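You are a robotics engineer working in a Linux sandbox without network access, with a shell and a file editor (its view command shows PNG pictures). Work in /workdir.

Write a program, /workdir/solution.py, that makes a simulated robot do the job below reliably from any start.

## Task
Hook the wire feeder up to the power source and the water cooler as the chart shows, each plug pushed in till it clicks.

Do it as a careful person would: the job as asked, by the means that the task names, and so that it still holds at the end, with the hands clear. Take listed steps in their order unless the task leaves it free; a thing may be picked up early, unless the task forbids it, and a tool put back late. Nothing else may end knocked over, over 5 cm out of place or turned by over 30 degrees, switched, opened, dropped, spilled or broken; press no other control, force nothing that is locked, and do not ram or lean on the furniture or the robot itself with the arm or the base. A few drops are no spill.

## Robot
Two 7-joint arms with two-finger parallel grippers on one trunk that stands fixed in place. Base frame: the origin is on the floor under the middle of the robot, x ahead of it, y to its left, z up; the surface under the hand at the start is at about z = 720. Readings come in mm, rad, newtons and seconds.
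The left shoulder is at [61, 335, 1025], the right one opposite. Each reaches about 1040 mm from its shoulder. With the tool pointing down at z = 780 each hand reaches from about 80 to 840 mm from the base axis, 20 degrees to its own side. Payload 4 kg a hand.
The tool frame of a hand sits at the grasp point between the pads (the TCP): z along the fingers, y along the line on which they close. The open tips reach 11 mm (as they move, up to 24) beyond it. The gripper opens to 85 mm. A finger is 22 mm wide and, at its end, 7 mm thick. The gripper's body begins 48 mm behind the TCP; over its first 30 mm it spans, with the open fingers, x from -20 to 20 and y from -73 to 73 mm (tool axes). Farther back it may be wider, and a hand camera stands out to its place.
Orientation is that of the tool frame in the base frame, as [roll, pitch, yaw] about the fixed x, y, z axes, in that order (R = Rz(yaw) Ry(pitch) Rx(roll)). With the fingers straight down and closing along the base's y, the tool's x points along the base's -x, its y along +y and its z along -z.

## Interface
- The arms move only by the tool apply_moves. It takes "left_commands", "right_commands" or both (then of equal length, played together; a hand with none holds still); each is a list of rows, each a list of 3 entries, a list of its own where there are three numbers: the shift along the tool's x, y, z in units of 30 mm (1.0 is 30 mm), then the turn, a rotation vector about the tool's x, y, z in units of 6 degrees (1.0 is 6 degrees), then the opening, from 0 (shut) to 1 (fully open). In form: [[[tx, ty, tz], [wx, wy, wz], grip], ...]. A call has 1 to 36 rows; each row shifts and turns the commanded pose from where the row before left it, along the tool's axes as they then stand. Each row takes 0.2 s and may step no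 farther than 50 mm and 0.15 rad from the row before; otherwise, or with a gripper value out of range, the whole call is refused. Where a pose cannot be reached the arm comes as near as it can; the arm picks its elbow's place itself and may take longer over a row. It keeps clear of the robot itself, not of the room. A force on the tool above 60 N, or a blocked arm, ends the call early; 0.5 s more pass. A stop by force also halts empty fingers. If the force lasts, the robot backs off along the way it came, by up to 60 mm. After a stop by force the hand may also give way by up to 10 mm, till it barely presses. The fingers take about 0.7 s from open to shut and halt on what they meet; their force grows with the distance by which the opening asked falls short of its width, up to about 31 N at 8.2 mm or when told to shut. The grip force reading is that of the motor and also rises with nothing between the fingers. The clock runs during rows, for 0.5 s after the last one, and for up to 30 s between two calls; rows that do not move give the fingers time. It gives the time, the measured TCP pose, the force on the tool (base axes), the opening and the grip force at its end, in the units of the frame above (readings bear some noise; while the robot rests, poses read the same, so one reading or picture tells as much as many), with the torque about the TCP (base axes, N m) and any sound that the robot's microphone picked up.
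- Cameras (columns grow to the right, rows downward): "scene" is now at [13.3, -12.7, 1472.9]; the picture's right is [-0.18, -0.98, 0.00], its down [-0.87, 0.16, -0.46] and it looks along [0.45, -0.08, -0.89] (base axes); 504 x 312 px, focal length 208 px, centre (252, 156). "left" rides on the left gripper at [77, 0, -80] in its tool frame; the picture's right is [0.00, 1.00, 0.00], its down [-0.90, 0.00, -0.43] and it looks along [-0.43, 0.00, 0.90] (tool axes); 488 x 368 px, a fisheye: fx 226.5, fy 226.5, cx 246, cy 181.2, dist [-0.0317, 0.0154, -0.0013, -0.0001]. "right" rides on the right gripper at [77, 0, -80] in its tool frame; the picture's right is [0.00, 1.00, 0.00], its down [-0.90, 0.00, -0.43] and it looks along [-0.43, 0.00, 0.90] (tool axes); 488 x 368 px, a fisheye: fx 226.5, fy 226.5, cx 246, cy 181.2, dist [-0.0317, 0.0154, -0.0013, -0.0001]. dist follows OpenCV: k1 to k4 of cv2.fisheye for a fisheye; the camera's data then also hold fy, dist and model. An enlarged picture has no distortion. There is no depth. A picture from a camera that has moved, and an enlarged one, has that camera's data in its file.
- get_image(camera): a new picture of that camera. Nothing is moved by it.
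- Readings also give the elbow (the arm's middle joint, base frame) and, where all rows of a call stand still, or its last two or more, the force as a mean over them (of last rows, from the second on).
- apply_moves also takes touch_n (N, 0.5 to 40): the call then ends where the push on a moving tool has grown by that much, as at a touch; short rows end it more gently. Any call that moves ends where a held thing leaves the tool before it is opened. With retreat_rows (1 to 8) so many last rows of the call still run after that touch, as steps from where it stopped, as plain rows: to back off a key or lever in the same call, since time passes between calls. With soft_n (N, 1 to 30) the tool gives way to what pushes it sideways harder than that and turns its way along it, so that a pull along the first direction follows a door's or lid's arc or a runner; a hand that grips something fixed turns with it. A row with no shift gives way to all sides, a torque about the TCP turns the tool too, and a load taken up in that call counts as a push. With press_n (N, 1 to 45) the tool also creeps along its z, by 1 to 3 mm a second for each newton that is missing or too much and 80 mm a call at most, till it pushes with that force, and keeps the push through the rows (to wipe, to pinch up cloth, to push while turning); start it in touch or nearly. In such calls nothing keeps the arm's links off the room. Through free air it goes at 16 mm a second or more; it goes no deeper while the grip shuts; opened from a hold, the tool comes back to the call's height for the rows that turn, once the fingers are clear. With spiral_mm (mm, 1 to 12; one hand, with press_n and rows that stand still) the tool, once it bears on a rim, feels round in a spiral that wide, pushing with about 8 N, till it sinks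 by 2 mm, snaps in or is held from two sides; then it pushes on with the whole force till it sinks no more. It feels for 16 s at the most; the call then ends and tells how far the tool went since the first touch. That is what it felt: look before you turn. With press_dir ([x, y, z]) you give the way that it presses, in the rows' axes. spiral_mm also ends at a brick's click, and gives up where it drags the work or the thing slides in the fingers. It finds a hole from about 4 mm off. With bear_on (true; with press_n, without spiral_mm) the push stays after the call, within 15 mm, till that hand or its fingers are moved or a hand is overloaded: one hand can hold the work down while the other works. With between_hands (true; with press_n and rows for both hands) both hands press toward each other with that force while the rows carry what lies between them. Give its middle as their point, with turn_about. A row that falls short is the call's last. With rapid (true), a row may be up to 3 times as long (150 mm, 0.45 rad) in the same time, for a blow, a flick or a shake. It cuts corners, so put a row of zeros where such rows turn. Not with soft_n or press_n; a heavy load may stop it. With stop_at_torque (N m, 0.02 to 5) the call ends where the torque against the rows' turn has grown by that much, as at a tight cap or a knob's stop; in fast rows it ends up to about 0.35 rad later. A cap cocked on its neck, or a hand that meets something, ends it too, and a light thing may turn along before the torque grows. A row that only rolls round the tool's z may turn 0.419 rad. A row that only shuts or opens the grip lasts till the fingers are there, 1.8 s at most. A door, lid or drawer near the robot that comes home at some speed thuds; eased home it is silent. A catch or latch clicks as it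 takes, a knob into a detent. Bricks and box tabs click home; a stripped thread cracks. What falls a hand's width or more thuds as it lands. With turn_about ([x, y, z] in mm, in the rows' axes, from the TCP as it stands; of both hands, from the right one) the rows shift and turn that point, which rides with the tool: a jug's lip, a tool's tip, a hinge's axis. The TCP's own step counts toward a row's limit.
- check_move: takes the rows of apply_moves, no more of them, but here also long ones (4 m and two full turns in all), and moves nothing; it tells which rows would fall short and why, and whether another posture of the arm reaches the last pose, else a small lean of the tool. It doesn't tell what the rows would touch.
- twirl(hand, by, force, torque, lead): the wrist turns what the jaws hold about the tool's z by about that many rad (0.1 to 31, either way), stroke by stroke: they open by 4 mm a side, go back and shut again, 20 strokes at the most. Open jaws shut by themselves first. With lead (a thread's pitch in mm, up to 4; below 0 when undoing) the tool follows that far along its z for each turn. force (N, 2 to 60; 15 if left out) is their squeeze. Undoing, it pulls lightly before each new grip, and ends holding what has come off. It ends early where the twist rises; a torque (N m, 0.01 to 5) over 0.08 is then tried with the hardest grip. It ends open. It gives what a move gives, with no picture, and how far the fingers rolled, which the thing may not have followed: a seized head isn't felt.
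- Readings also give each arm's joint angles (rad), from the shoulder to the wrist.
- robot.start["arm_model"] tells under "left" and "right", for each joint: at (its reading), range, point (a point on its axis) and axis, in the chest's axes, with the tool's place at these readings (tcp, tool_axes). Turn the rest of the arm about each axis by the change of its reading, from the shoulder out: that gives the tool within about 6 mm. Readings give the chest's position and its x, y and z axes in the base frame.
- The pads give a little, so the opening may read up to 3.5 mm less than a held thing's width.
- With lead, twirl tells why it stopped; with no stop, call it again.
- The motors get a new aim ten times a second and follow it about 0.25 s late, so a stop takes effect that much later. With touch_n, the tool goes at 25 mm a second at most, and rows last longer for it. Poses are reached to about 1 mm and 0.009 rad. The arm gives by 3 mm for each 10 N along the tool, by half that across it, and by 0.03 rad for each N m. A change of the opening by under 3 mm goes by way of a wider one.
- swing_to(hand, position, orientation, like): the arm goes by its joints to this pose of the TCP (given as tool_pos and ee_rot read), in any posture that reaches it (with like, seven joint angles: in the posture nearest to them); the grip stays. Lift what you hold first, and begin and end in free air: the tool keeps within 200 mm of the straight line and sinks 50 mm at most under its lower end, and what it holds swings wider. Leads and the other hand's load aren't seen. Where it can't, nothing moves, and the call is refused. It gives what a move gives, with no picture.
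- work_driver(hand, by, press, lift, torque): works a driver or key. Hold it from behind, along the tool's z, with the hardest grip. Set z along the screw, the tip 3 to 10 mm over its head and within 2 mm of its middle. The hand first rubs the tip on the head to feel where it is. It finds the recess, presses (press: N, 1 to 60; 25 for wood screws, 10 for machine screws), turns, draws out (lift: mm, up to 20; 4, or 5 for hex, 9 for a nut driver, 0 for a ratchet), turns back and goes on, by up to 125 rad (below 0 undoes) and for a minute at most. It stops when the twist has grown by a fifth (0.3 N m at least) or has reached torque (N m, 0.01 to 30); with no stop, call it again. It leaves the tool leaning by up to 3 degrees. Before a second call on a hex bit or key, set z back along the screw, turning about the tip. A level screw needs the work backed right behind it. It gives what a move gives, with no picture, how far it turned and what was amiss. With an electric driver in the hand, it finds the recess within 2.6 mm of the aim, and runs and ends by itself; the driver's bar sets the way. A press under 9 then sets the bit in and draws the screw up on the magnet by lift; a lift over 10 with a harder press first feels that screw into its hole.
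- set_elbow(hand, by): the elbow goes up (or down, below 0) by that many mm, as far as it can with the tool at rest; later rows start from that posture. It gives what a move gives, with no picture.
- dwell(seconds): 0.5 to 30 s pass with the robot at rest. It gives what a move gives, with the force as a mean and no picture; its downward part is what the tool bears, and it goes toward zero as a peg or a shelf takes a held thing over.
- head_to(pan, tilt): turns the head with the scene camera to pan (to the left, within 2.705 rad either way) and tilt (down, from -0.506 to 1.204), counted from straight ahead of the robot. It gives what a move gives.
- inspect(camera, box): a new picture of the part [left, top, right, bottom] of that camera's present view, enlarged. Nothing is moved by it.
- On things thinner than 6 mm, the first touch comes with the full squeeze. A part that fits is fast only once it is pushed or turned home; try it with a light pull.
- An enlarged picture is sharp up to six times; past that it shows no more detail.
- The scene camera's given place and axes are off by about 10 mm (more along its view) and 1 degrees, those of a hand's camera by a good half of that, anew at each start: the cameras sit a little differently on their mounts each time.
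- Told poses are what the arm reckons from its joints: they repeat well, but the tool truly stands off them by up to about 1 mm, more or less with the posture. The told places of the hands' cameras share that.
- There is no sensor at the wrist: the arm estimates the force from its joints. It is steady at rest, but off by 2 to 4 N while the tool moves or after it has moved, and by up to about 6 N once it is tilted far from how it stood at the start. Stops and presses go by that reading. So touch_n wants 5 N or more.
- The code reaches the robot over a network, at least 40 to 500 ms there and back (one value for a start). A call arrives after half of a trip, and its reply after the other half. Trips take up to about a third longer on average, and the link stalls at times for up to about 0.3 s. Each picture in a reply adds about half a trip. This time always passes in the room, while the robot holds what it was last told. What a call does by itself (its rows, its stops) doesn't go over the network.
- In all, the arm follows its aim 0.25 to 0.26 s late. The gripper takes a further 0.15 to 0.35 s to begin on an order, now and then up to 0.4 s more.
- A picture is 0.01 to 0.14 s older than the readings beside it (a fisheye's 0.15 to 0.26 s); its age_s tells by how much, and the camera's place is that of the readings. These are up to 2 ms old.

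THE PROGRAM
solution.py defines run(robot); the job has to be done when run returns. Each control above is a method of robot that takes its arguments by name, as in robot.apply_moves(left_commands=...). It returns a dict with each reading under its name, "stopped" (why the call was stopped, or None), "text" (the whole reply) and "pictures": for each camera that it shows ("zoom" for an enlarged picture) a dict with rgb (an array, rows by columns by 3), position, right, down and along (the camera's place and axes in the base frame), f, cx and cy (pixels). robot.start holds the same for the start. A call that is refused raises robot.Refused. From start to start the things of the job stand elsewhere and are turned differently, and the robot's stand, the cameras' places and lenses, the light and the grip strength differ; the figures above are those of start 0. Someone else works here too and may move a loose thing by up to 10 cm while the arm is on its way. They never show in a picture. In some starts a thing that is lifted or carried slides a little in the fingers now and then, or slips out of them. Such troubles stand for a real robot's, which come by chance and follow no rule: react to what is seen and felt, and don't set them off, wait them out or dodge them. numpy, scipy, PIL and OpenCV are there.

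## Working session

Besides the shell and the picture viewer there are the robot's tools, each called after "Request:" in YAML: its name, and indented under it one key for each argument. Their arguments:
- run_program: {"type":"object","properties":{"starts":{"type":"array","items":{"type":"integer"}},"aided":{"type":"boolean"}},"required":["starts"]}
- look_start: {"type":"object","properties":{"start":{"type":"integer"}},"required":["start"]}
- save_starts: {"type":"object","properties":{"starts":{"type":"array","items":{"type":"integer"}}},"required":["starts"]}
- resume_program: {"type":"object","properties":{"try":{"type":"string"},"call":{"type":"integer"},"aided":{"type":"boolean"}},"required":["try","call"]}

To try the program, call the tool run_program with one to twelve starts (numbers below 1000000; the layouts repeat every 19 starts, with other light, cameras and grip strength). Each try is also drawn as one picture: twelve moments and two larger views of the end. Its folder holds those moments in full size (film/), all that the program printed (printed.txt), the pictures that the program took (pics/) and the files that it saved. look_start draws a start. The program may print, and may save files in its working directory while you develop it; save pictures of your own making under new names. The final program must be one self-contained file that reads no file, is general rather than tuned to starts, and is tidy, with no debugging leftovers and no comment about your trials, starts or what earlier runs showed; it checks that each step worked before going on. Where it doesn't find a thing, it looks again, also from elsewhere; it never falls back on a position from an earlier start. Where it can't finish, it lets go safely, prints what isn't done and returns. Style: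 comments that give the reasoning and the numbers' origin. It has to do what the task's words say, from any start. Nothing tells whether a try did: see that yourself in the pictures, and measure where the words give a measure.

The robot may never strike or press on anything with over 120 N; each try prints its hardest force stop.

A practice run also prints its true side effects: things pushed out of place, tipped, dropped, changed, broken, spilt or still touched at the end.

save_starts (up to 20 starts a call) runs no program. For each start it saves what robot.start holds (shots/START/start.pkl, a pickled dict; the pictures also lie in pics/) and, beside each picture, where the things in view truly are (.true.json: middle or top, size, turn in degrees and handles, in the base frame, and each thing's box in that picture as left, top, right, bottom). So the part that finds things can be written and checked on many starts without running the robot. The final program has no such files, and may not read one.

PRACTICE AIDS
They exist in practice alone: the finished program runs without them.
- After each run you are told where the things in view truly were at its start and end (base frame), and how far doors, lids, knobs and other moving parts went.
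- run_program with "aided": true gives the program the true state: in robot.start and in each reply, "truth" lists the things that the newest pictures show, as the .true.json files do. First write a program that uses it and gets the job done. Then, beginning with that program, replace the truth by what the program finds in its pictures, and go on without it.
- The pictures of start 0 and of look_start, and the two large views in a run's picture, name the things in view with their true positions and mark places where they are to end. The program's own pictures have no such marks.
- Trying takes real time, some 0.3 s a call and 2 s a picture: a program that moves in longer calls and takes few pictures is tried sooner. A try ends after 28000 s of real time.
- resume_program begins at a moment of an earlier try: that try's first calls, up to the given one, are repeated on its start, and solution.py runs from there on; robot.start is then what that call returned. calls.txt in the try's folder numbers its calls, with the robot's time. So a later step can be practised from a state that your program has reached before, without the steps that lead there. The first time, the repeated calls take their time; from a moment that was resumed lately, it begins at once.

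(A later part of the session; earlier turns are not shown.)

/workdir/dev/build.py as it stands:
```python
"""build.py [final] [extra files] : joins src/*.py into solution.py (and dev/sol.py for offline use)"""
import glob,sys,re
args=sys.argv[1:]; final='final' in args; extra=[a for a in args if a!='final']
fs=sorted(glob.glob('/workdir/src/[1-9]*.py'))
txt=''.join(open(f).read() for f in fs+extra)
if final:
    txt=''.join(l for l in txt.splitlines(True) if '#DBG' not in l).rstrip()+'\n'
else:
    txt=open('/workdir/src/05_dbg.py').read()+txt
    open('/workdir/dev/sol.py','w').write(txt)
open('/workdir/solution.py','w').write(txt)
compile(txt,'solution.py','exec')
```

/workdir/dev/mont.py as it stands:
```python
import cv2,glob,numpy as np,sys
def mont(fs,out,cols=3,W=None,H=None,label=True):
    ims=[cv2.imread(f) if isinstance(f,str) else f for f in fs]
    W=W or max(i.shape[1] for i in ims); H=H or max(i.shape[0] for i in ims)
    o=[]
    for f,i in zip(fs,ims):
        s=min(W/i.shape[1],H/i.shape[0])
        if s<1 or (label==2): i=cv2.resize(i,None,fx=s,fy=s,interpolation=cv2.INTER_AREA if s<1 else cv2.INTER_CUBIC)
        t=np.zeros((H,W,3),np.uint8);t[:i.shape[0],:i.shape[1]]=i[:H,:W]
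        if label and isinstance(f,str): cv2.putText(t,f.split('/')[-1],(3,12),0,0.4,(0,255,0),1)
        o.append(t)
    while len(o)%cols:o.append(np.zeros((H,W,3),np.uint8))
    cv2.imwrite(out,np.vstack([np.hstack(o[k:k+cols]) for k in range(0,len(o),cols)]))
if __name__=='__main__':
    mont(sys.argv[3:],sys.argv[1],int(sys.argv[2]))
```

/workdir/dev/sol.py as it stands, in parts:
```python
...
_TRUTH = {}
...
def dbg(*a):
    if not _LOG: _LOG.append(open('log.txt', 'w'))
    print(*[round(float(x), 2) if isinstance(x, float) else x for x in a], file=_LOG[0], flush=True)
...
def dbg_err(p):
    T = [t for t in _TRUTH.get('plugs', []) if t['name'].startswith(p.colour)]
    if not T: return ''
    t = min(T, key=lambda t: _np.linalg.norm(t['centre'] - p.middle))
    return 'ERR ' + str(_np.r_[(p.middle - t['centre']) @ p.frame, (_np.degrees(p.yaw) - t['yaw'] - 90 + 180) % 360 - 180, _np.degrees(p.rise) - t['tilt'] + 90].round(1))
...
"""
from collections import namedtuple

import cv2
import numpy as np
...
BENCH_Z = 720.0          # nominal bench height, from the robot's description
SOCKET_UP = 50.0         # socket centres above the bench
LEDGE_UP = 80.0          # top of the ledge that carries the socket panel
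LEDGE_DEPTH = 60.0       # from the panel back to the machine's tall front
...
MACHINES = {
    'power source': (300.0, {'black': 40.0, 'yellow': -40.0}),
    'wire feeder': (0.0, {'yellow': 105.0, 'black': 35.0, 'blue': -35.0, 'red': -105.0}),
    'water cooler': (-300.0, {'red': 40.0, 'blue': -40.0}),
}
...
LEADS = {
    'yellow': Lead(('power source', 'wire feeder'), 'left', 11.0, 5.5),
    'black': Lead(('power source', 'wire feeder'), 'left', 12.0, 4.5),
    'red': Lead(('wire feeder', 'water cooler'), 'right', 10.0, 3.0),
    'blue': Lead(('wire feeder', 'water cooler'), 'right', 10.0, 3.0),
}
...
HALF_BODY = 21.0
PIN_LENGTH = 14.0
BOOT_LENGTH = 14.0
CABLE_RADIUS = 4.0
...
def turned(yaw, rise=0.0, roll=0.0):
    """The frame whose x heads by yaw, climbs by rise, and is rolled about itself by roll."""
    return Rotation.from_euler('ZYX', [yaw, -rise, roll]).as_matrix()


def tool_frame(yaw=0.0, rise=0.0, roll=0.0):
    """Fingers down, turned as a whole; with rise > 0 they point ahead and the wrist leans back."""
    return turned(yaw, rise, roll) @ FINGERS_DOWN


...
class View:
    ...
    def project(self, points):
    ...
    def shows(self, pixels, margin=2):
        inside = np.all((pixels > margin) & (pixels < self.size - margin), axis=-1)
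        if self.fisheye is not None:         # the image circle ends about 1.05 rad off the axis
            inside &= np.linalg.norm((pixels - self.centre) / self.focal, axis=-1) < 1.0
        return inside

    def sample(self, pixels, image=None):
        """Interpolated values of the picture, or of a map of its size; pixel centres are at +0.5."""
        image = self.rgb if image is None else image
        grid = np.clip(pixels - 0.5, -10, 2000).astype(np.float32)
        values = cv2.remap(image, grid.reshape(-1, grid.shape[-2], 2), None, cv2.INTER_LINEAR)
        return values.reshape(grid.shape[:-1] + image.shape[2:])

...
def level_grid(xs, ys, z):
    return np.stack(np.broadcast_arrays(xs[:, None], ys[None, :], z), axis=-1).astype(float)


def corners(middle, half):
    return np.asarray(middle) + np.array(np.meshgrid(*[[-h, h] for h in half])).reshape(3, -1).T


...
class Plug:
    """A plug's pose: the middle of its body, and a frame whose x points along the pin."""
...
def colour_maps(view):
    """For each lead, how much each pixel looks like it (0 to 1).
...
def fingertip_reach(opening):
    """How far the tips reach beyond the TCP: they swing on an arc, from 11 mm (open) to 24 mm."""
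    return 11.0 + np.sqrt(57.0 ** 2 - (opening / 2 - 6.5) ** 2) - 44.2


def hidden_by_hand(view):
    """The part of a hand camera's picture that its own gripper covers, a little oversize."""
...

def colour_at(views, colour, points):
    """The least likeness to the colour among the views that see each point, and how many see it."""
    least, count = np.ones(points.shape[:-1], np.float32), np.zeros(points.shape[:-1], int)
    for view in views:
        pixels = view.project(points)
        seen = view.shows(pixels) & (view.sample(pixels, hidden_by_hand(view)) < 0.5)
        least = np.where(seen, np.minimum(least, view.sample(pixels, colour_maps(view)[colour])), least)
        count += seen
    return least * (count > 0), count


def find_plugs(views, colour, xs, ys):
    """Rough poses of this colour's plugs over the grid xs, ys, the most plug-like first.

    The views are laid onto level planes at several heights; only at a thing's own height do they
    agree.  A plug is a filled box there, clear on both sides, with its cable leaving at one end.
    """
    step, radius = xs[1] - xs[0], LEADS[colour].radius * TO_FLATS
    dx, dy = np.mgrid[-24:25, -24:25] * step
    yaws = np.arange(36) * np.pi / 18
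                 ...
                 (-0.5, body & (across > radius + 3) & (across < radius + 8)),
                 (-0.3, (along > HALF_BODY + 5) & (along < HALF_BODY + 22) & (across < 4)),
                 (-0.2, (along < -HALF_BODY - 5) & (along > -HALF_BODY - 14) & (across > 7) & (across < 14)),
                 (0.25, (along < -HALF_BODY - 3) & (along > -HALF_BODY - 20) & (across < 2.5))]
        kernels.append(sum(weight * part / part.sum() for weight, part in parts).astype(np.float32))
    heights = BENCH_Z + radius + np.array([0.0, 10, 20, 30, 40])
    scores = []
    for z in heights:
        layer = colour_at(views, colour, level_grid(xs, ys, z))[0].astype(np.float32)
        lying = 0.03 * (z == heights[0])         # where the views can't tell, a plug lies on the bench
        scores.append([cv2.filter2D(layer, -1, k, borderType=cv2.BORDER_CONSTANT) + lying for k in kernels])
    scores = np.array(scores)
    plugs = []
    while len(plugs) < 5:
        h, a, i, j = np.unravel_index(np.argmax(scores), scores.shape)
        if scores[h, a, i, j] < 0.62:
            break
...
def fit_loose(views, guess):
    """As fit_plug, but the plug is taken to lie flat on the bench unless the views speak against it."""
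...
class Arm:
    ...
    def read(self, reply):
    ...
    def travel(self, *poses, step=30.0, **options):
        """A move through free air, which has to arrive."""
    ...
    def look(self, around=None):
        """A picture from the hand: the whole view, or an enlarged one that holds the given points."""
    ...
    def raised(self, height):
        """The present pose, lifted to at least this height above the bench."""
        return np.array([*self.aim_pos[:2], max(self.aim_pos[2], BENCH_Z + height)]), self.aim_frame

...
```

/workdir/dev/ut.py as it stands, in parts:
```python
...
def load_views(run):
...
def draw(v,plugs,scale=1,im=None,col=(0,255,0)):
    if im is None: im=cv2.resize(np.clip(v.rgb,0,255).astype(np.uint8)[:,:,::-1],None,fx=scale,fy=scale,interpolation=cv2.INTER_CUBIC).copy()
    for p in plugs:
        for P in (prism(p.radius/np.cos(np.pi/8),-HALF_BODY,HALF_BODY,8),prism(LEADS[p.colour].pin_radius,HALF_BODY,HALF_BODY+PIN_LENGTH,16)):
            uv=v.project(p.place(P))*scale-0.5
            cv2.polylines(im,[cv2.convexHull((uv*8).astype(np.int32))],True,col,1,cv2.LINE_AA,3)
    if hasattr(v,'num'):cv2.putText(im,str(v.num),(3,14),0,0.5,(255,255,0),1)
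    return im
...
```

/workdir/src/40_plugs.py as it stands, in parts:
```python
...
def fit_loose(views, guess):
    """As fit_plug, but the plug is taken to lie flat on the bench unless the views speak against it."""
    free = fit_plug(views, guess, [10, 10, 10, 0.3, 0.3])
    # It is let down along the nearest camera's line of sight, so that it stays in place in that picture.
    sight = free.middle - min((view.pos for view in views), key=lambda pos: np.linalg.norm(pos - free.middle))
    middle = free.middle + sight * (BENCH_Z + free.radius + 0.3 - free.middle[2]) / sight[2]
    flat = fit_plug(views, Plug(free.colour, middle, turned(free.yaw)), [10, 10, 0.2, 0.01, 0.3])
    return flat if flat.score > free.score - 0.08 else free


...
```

View /workdir/v/a.png

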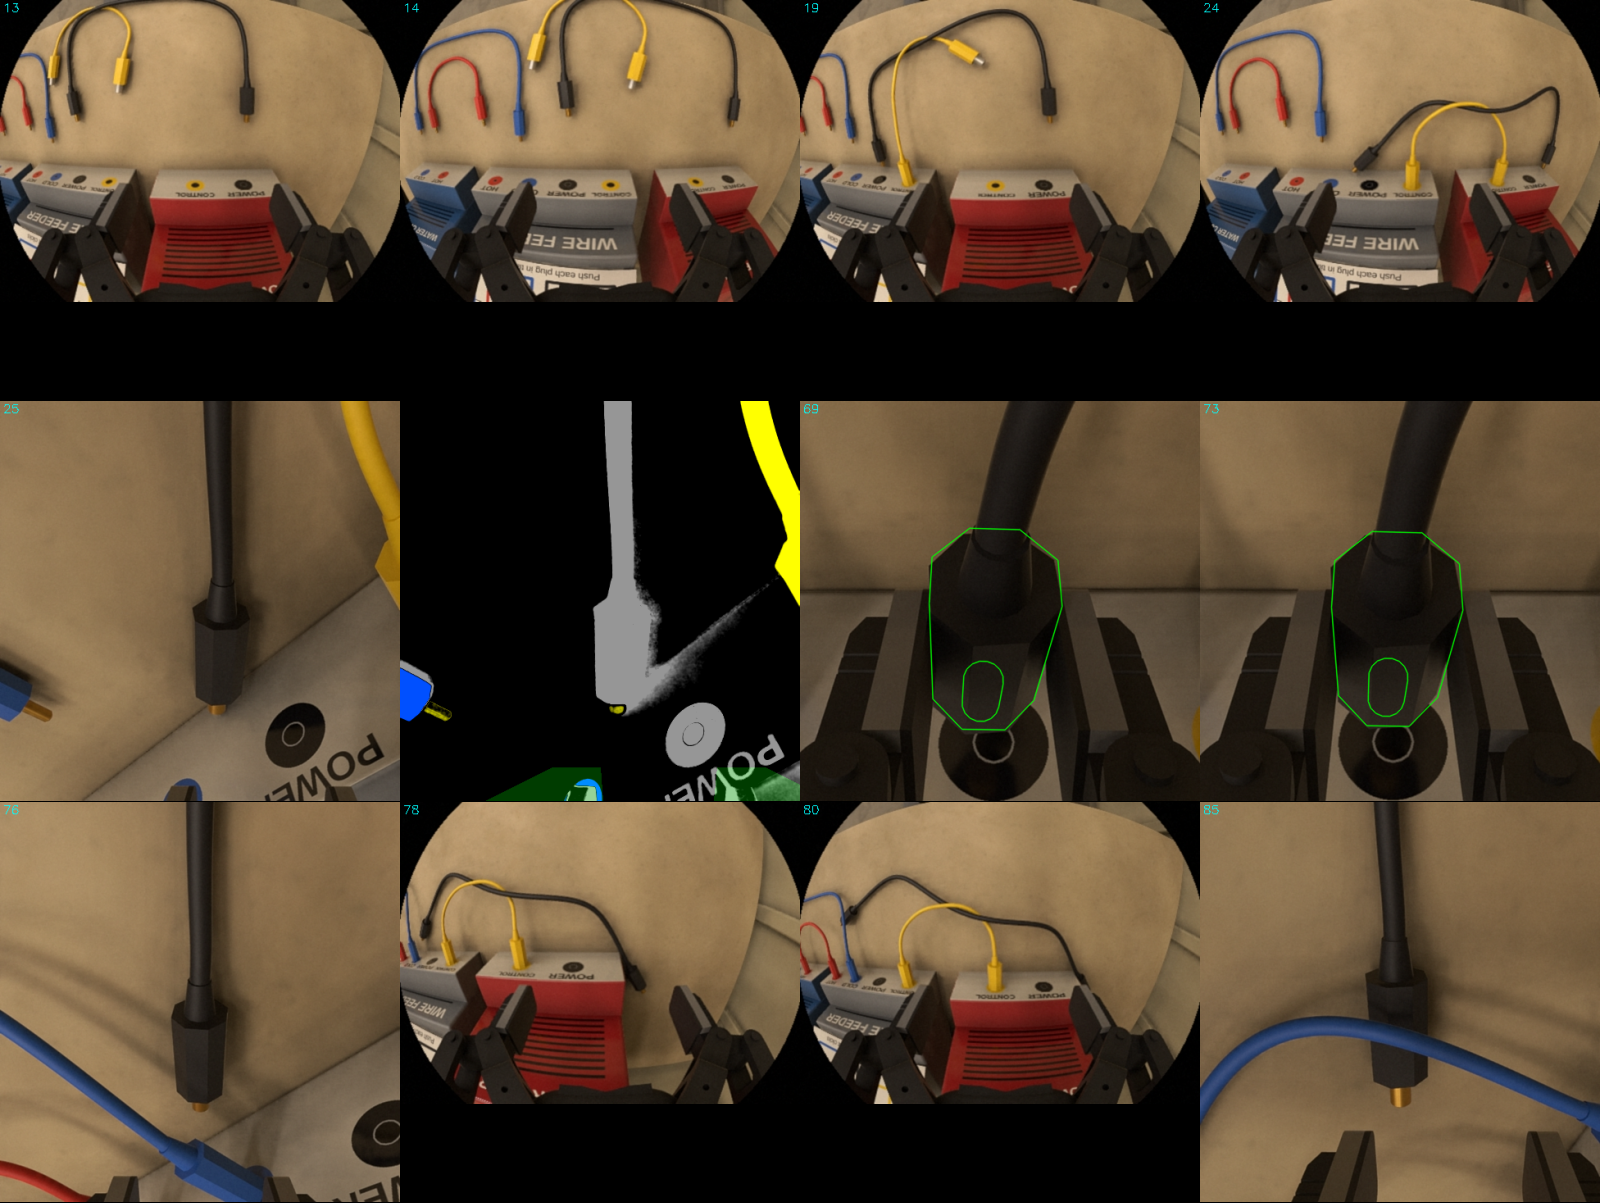

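```bash
cd /workdir && cat > src/70_plan.py <<'EOF'
# ---------------------------------------------------------------------------------------------
# Room for the hand
# ---------------------------------------------------------------------------------------------
Grasp = namedtuple('Grasp', 'pos frame opening cost')


def hand_points(opening):
    """Points on the hand's outer surface, in its tool frame.

    The outline is from the robot's description and from the hand camera's pictures: the fingers
    thicken from 7 mm at the tip to the knuckles, which span 73 mm a side at any opening.
    """
    half, back = opening / 2, np.arange(0, 101, 4.0)
    knots = [0, 10, 30, 48, 68, 85]
    wide = np.interp(back, knots, [11, 11, 12, 14, 20, 20])
    outer = np.interp(back, knots, [half + 7, half + 14, half + 18, half + 32, min(half + 48, 73), 73])
    z = fingertip_reach(opening) - back
    fingers = [np.c_[wide * a, side * (half + b * (outer - half)), z]
               for side in (-1, 1) for a in (-1, -0.5, 0, 0.5, 1) for b in (0, 0.33, 0.67, 1)]
    round_ = np.linspace(0, 2 * np.pi, 12, endpoint=False)
    wrist = [(48 * np.cos(a), 48 * np.sin(a), z) for a in round_ for z in (-78, -150, -230, -320)]
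    return np.vstack([*fingers, wrist, corners([77, 0, -85], [28, 50, 28])])       # the last is the camera


def room_to_machines(points, machines):
    """The least distance to the machines, each taken as an endless wall with a ledge."""
    room = np.inf
    for machine in machines.values():
        x, _, z = ((points - machine.middle) @ machine.frame).T
        room = min(room, np.minimum(np.maximum(-x, z + SOCKET_UP - LEDGE_UP), LEDGE_DEPTH - x).min())
    return room


def balls(plug):
    """The plug, pin and boot as a row of balls (x, y, z, radius)."""
    along = np.arange(-HALF_BODY - BOOT_LENGTH, HALF_BODY + PIN_LENGTH, 4.0)
    radius = np.where(abs(along) < HALF_BODY - 4, plug.radius, CABLE_RADIUS + 1.5)
    return np.c_[plug.middle + np.outer(along, plug.axis), radius]


def cable_balls(points):
    return np.c_[points, np.full(len(points), CABLE_RADIUS)]


def seated_plug(machine, colour):
    """A plug that is home: its body bears on the panel."""
    return Plug(colour, machine.socket(colour) - machine.frame[:, 0] * HALF_BODY, machine.frame)


def seated_balls(machine, colour):
    """A plug that is home with its half of the lead, which is stiff and stands out in a half circle;
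    a short lead hardly sags, a long one reaches the bench."""
    plug = seated_plug(machine, colour)
    ends = {name: MACHINES[name][0] + MACHINES[name][1][colour] for name in LEADS[colour].machines}
    half_span = np.mean(list(ends.values())) - ends[machine.name]
    arc = np.linspace(0, np.pi / 2, 50)
    sag = np.interp(abs(half_span), [77, 152], [8, SOCKET_UP - CABLE_RADIUS])
    cable = np.c_[-HALF_BODY - BOOT_LENGTH - 0.93 * abs(half_span) * np.sin(arc), half_span * (1 - np.cos(arc)),
                  -sag * np.sin(arc) ** 2]
    return np.vstack([balls(plug), cable_balls(plug.place(cable))])


def plan_grasps(arm, middle, yaw, rise, radius, fixed, loose):
    """The ways to grip a round thing across its axis, the best first.

    The hand must clear the machines and the fixed balls, and should clear the loose ones.  Its
    camera stays on the cable's side and its wrist never leans toward the pin, since a plug could
    not be brought to its socket otherwise.
    """
    if not arm.yaw_range[0] <= yaw * arm.outward <= arm.yaw_range[1]:
        return []
    fixed, loose = [things[np.linalg.norm(things[:, :3] - middle, axis=1) < 150]
                    for things in (np.vstack([np.zeros((0, 4)), *group]) for group in (fixed, loose))]
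    grasps, axis, shut = [], turned(yaw, rise)[:, 0], hand_points(2 * radius)
    for gap in (8.0, 4.0):                       # between each pad and the thing, on the way down
        opened = hand_points(2 * (radius + gap))
        hand = cKDTree(opened)
        for lean, roll, along in product((0.1, 0.28, 0.45), (0.0, 0.25, -0.25), (0.0, -7.0, 7.0, -12.0)):
            frame = tool_frame(yaw, max(rise, 0) + lean, roll)
            # The fingers reach 8 mm past the axis, or less where the bench is in the way.
            pos = middle + along * axis - frame[:, 2] * (fingertip_reach(2 * radius) - 8)
            lowest = pos[2] + (shut @ frame[2]).min()
            past = 8 - max(0.0, BENCH_Z + min(2.5, radius / 3) - lowest) / -frame[2, 2]
            pos = pos - frame[:, 2] * (8 - past)
            hard, soft = [np.min(hand.query((things[:, :3] - pos) @ frame)[0] - things[:, 3], initial=np.inf)
                          for things in (fixed, loose)]
            room = min(hard, room_to_machines(pos + opened @ frame.T, arm.machines))
            if room > 3 and past > 1:
                # A plain grip costs 0, and each mm that is missing from a comfortable margin about 1.
                cost = (max(0, 8 - room) + 2 * max(0, 2 - soft) + max(0, 5 - past) + 8 * (lean - 0.1) +
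                        10 * abs(roll) + (along / 8) ** 2 + (8 - gap) / 3)
                grasps.append(Grasp(pos, frame, 2 * (radius + gap), cost))
    return sorted(grasps, key=lambda grasp: grasp.cost)


# ---------------------------------------------------------------------------------------------
# What lies on the bench
# ---------------------------------------------------------------------------------------------
# Places for the hand, as (back from the panel, outward from the feeder's middle, up from the
# sockets).  The first set sees the whole of one arm's half; the others see it from elsewhere.
LOOKOUTS = [((130, 340, 180), (160, 185, 180), (130, 30, 180)),
            ((90, 420, 150), (110, 240, 140), (150, 100, 150)),
            ((170, 300, 150), (80, 130, 150), (140, -40, 150))]


class Bench:
    """The plugs and cables on one arm's half of the bench."""

    def __init__(self, arm, views, clicked):
        self.arm, self.views, self.feeder = arm, views, arm.machines['wire feeder']
        self.seated = {(name, colour): seated_balls(arm.machines[name], colour)
                       for name, colour in clicked if name in arm.machines}
        self.loose, self.half_in, self.cables = [], {}, {}
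        for colour in LEADS:
            self.search(colour)

    def area(self, colour):
        """The bench is about 290 mm deep in front of the panels.  The other arm's leads only matter
        near the feeder, where they may be in the way."""
        outward = np.arange(-150, 560 if colour in self.arm.colours else 180, 2.5)
        return self.feeder.middle[0] + np.arange(-300, 10, 2.5), np.sort(self.feeder.middle[1] + self.arm.outward * outward)

    def search(self, colour):
        xs, ys = self.area(colour)
        plugs = []
        for guess in find_plugs(self.views, colour, xs, ys):
            plug = fit_loose(self.views, guess)
            dbg('   found', colour, guess.score, plug.score, plug.middle, np.degrees([plug.yaw, plug.rise]), dbg_err(plug))  #DBG
            if guess.score + plug.score > 1.4 and all(np.linalg.norm(plug.middle - p.middle) > 16 for p in plugs):
                plugs.append(plug)
        open_ends = 2 - sum(c == colour for _, c in self.seated)
        for plug in plugs:
            socket = self.socket_of(plug)
            if socket not in self.seated and open_ends > 0:
                open_ends -= 1
                if socket:
                    self.half_in[socket] = plug
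                else:
                    self.loose.append(plug)
        grid = level_grid(xs, ys, BENCH_Z + CABLE_RADIUS)
        likeness = colour_at(self.views, colour, grid)
        # A cable's middle line is a ridge of the blurred map.
        near, wide = cv2.GaussianBlur(likeness, (0, 0), 0.8), cv2.GaussianBlur(likeness, (0, 0), 3.0)
        points = grid[(near > 0.55) & (near - wide > 0.25) & (near > 0.85 * cv2.dilate(near, np.ones((3, 3))))]
        for plug in plugs:
            local = (points - plug.middle) @ plug.frame
            points = points[(abs(local[:, 0]) > HALF_BODY + BOOT_LENGTH) | (abs(local[:, 1]) > plug.radius + 8)]
        self.cables[colour] = points

    def socket_of(self, plug):
        """The socket whose mouth holds this plug's pin, if any."""
        for name, machine in self.arm.machines.items():
            if plug.colour in machine.offsets:
                tip = (plug.tip - machine.socket(plug.colour)) @ machine.frame
                if tip[0] > -8 and np.hypot(*tip[1:]) < 14:
                    return name, plug.colour
        return None

    def open_machines(self, colour):
        return [self.arm.machines[name] for name in LEADS[colour].machines
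                if (name, colour) not in self.seated and (name, colour) not in self.half_in]

    def fixed_things(self, but=None):
        return [*self.seated.values(), *(balls(plug) for plug in self.half_in.values() if plug is not but)]

    def grasps(self, plug, seen_as=None, also_fixed=()):
        pose = seen_as or plug
        loose = [balls(other) for other in self.loose if other is not plug] + [*map(cable_balls, self.cables.values())]
        # A plug's own lead comes to it along the bench, whatever shape it will take later.
        fixed = [things if colour != plug.colour else things[things[:, 3] > CABLE_RADIUS]
                 for (_, colour), things in self.seated.items()]
        fixed += [balls(other) for other in self.half_in.values() if other is not plug]
        return plan_grasps(self.arm, pose.middle, pose.yaw, pose.rise, pose.radius, fixed + list(also_fixed), loose)

    def machine_for(self, plug):
        """Of a lead's two loose ends the left one, looking along the pins, goes to the left machine."""
        machines = self.open_machines(plug.colour)
        partner = [p for p in self.loose if p.colour == plug.colour and p is not plug]
        if len(machines) == 2 and partner:
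            heading = plug.axis + partner[0].axis + [0.5, 0, 0]      # ahead, where the pins disagree
            return machines[0] if np.cross(heading, plug.middle - partner[0].middle)[2] > 0 else machines[1]
        return min(machines, key=lambda machine: np.linalg.norm(machine.socket(plug.colour) - plug.middle))

    def would_cover(self, plug):
        """The other leads with a plug that could no longer be gripped well once this one is in."""
        extra = [seated_balls(self.machine_for(plug), plug.colour)]
        covered = set()
        for other in self.loose:
            if other.colour != plug.colour:
                before, after = self.grasps(other), self.grasps(other, also_fixed=extra)
                if before and (not after or after[0].cost > before[0].cost + 6):
                    covered.add(other.colour)
        return covered

    def lying_on(self, colour):
        """The other loose leads that lie across this one, and that it would carry along.

        At a crossing the upper lead's colour interrupts the lower one's: it has that on both sides.
        """
        grid = level_grid(*self.area(colour), BENCH_Z + 2 * CABLE_RADIUS)
        spots = dict.fromkeys({plug.colour for plug in self.loose} - {colour}, 0)
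        for view in self.views:
            own = colour_at([view], colour, grid) > 0.6
            between = np.zeros_like(own)
            for angle, cells in product(np.arange(16) * np.pi / 16, (4, 6, 9)):
                near, far = (np.rint(n * np.array([np.cos(angle), np.sin(angle)])).astype(int) for n in (cells, cells + 2))
                between |= np.all([np.roll(own, shift, (0, 1)) for shift in (near, -near, far, -far)], axis=0)
            for other in spots:
                spots[other] += np.sum(between & ~own & (colour_at([view], other, grid) > 0.8))
        dbg('   lying on', colour, spots)  #DBG
        return {other for other, count in spots.items() if count >= 6}


def search_bench(arm, lookouts, clicked):
    feeder, views = arm.machines['wire feeder'], []
    places = [feeder.middle + [-back, out * arm.outward, up] for back, out, up in lookouts]
    arm.grip = 1.0                               # open, the fingers hide less
    for place in places[::1 if abs(places[0][1] - arm.pos[1]) < abs(places[-1][1] - arm.pos[1]) else -1]:
        arm.travel(arm.raised(130), (place, tool_frame()), step=40)
        views.append(arm.look())
    dbg('bench', arm.side, sorted(clicked))  #DBG
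    return Bench(arm, views, clicked)


EOF
python3 - <<'EOF'
s=open('/workdir/src/10_head.py').read()
s=s.replace("from collections import namedtuple\n","from collections import namedtuple\nfrom itertools import product\n")
open('/workdir/src/10_head.py','w').write(s)
s=open('/workdir/src/40_plugs.py').read()
old=s[s.index("def colour_at("):s.index("def find_plugs")]
new='''def colour_at(views, colour, points):
    """The least likeness to the colour among the views that see each point (0 if none does).

    A view in which another lead shows there has no say, as that lead may just be in front.
    """
    least, seen_at_all = np.ones(points.shape[:-1], np.float32), np.zeros(points.shape[:-1], bool)
    for view in views:
        pixels, maps = view.project(points), colour_maps(view)
        hidden = hidden_by_hand(view) + sum(maps[other] for other in maps if other not in (colour, 'black'))
        seen = view.shows(pixels) & (view.sample(pixels, hidden) < 0.5)
        least = np.where(seen, np.minimum(least, view.sample(pixels, maps[colour])), least)
        seen_at_all |= seen
    return least * seen_at_all


'''
s=s.replace(old,new).replace("layer = colour_at(views, colour, level_grid(xs, ys, z))[0].astype(np.float32)","layer = colour_at(views, colour, level_grid(xs, ys, z))")
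open('/workdir/src/40_plugs.py','w').write(s)
EOF
python3 dev/build.py; cat > dev/t_bench.py <<'EOF'
"""t_bench.py RUN:n,n,n ... : the bench analysis on logged views"""
from ut import *
import sol
sol.dbg=lambda *a:print(*[round(float(x),2) if isinstance(x,float) else x for x in a]) if '-v' in sys.argv or 'lying' in a[0] else None
class A: pass
ims=[]
for a in sys.argv[1:]:
    if a[0]=='-':continue
    run,ns,*cl=a.split(':');V=load_views(run);vs=[V[int(n)] for n in ns.split(',')]
    arm=A();arm.side=vs[0].side;arm.outward=1 if arm.side=='left' else -1;arm.machines=vs[0].machines;arm.yaw_range=(-1.6,1.9)
    arm.colours=[c for c,l in LEADS.items() if l.hand==arm.side]
    sol._TRUTH['plugs']=[t for v in vs for t in v.d['truth']]
    names=dict(p='power source',f='wire feeder',c='water cooler');cols=dict(y='yellow',k='black',r='red',b='blue')
    clicked={(names[x[0]],cols[x[1]]) for x in (cl[0].split(',') if cl else [])}
    t=time.time();b=Bench(arm,vs,clicked);print(a,'t%.1f'%(time.time()-t))
    for p in b.loose:
        if p.colour in arm.colours:
            g=b.grasps(p);print('  ',p.colour,p.middle.round(),round(np.degrees(p.yaw)),b.machine_for(p).name,g and round(g[0].cost,1),b.would_cover(p))
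    for c in arm.colours:b.lying_on(c)
    v=vs[len(vs)//2];im=draw(v,b.loose+list(b.half_in.values()),2)
    for c,P in list(b.cables.items())+[('s',x[:,:3]) for x in b.seated.values()]:
        for u in v.project(P)*2:cv2.circle(im,tuple(u.astype(int)),1,(255,0,255) if c=='s' else (255,255,255),-1)
    ims.append(im[:460,100:-100])
mont(ims,'v/a.png',2)
EOF
for r in 007_start7 007_start8 008_start20 008_start22 008_start25 008_start31 008_start34; do echo $r $(awk '/^      view/{v=$2} /^overview/{printf v" "}' runs/$r/log.txt); done; grep -v "   found" runs/011_start7/log.txt | awk '/^      view/{v=$2;next} /^      mv/{next} {print v": "$0}' | cut -c1-110 | grep -v "depth\|gap\|held"
```

```text
007_start7 14 15 29 30
007_start8 14 15 29 30
008_start20 14 15 29 30
008_start22 14 15 29 30
008_start25 14 15 29 30
008_start31 14 15 30 31
008_start34 15 16 30 31
: swung left [-1.35  0.22 -1.36  1.68 -2.92 -1.41 -0.03] 14.4 None
: swung right [-1.33  0.23 -1.36  1.68 -2.91 -1.42 -0.05] 35.3 None
12: survey left [ 0.96 -0.47 -6.76 -0.    0.   -0.01] 37 [(array([716.27, 303.66, 770.35]), -0.058443869505682
14: connect yellow wire feeder False
15:    close yellow 0.94 [652.03  42.04 730.71] [24.41  0.23] ERR [ 0.5 -1.3  0.7  0.4  0.2]
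15:    grasp [650.46  41.33 747.2 ] [24.41  5.96  0.  ] 36.33 0.0 54
19: connect yellow power source False
20:    close yellow 0.92 [638.51 258.07 730.24] [10.16 -0.06] ERR [ 1.3 -1.2 -0.8  0.2 -0.1]
20:    grasp [636.84 257.77 747.16] [10.16  5.73 -0.  ] 36.33 0.0 54
24: connect black wire feeder False
25:    close black 0.62 [561.17  16.17 731.34] [-5.19  0.11] ERR [ 1.2 -0.7  0.3 -0.2  0.1]
25:    grasp [559.56  16.32 747.11] [-5.19  5.84 -0.  ] 38.17 0.0 54
29: connect black power source False
30:    close black 0.88 [582.53 326.92 728.99] [4.55 1.29] ERR [ 2.4 -1.3 -2.1 -0.4  1.3]
30:    grasp [580.28 326.74 747.28] [ 4.55  7.02 -0.  ] 38.17 0.0 54
42: survey right [ 1.59 -5.53 11.11 -0.   -0.   -0.  ] 32 [(array([714.63,   3.61, 769.86]), 0.038823504463978
44: pull red
44:    cable grasp [ 658.42 -101.69  746.06] [-26.57   5.73  -0.  ] 24.0 0.0
46: connect red wire feeder False
47:    close red 0.9 [ 650.76 -170.19  725.7 ] [-60.93   1.41] ERR [ 3.2  1.3 -3.4  0.1  1.4]
47:    grasp [ 643.62 -170.58  750.67] [-60.93   7.14  14.32] 34.48 2.5 31
52: connect red water cooler False
53:    close red 0.94 [ 579.12 -291.75  729.44] [-49.6   -0.05] ERR [ 0.6 -0.4 -0.6  0.4 -0.1]
53:    grasp [ 581.86 -286.64  750.48] [-49.6    5.73 -14.32] 34.48 2.64 54
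58: connect blue wire feeder False
59:    close blue 0.95 [646.46 -22.54 726.91] [-17.43   0.58] ERR [ 1.5 -0.1 -2.1 -0.4  0.6]
59:    grasp [637.48 -26.6  751.53] [-17.43  16.62  14.32] 34.48 3.94 21
65: connect blue water cooler False
66:    close blue 0.94 [ 540.41 -313.33  729.5 ] [-12.55  -0.05] ERR [-0.5 -0.5  0.5  0.4 -0.1]
66:    grasp [ 538.67 -312.95  747.21] [-12.55   5.73   0.  ] 34.48 0.0 54
```

```bash
cd /workdir && sed -i 's/    return flat if flat.score > free.score - 0.08 else free/    return free if free.score > flat.score + 0.08 and free.middle[2] > flat.middle[2] + 2.5 else flat/' src/40_plugs.py && python3 dev/build.py && python3 dev/t_bench.py 011_start14:13,14 008_start22:14,15 008_start31:14,15 008_start34:15,16 011_start8:13,14 011_start14:77,78:py,fy,fb,fr
```

```text
011_start14:13,14 t2.8
   yellow [432. 195. 730.] -13 power source 0.0 set()
   yellow [398.  43. 730.] -15 wire feeder 0.0 set()
   black [476.  89. 731.] 5 wire feeder 0.0 {'yellow'}
   black [484. 394. 731.] 3 power source 0.0 set()
   lying on yellow {'blue': 0, 'black': 0, 'red': 0}
   lying on black {'yellow': 0, 'blue': 0, 'red': 0}
008_start22:14,15 t2.9
   yellow [625. 124. 730.] 31 wire feeder 0.0 set()
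   yellow [558. 253. 730.] 25 power source 0.0 set()
   black [658. 346. 731.] -3 power source 0.0 {'yellow'}
   black [647.  42. 731.] -4 wire feeder 0.0 set()
   lying on yellow {'blue': 0, 'black': 0, 'red': 0}
   lying on black {'yellow': 0, 'blue': 0, 'red': 0}
008_start31:14,15 t3.6
   yellow [604. 333. 730.] -17 power source 0.0 set()
   yellow [561. 183. 731.] -17 wire feeder 0.0 set()
   black [641. 419. 731.] 4 power source 0.0 set()
   black [652. 115. 731.] 4 wire feeder 0.0 {'yellow', 'blue'}
   lying on yellow {'blue': 0, 'black': 0, 'red': 0}
   lying on black {'yellow': 5, 'blue': 0, 'red': 0}
008_start34:15,16 t4.1
   yellow [475. 244. 730.] -4 power source 0.0 set()
   yellow [463.  89. 731.] -5 wire feeder 0.0 set()
   black [380.  10. 731.] -1 wire feeder 0.0 {'yellow'}
   black [386. 316. 731.] -1 power source 0.0 set()
   lying on yellow {'blue': 0, 'black': 0, 'red': 0}
   lying on black {'yellow': 0, 'blue': 0, 'red': 0}
011_start8:13,14 t3.8
   yellow [586. 218. 731.] -33 wire feeder 0.0 set()
   yellow [670. 347. 730.] -35 power source 2.2 set()
   black [640.  83. 731.] 15 wire feeder 0.0 set()
   black [570. 380. 731.] 16 power source 1.4 {'yellow'}
   lying on yellow {'blue': 0, 'black': 0, 'red': 0}
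   lying on black {'yellow': 0, 'blue': 5, 'red': 0}
011_start14:77,78:py,fy,fb,fr t2.4
   black [556.  41. 731.] -45 wire feeder 8.0 set()
   lying on yellow {'black': 4, 'red': 0}
   lying on black {'red': 0}
```

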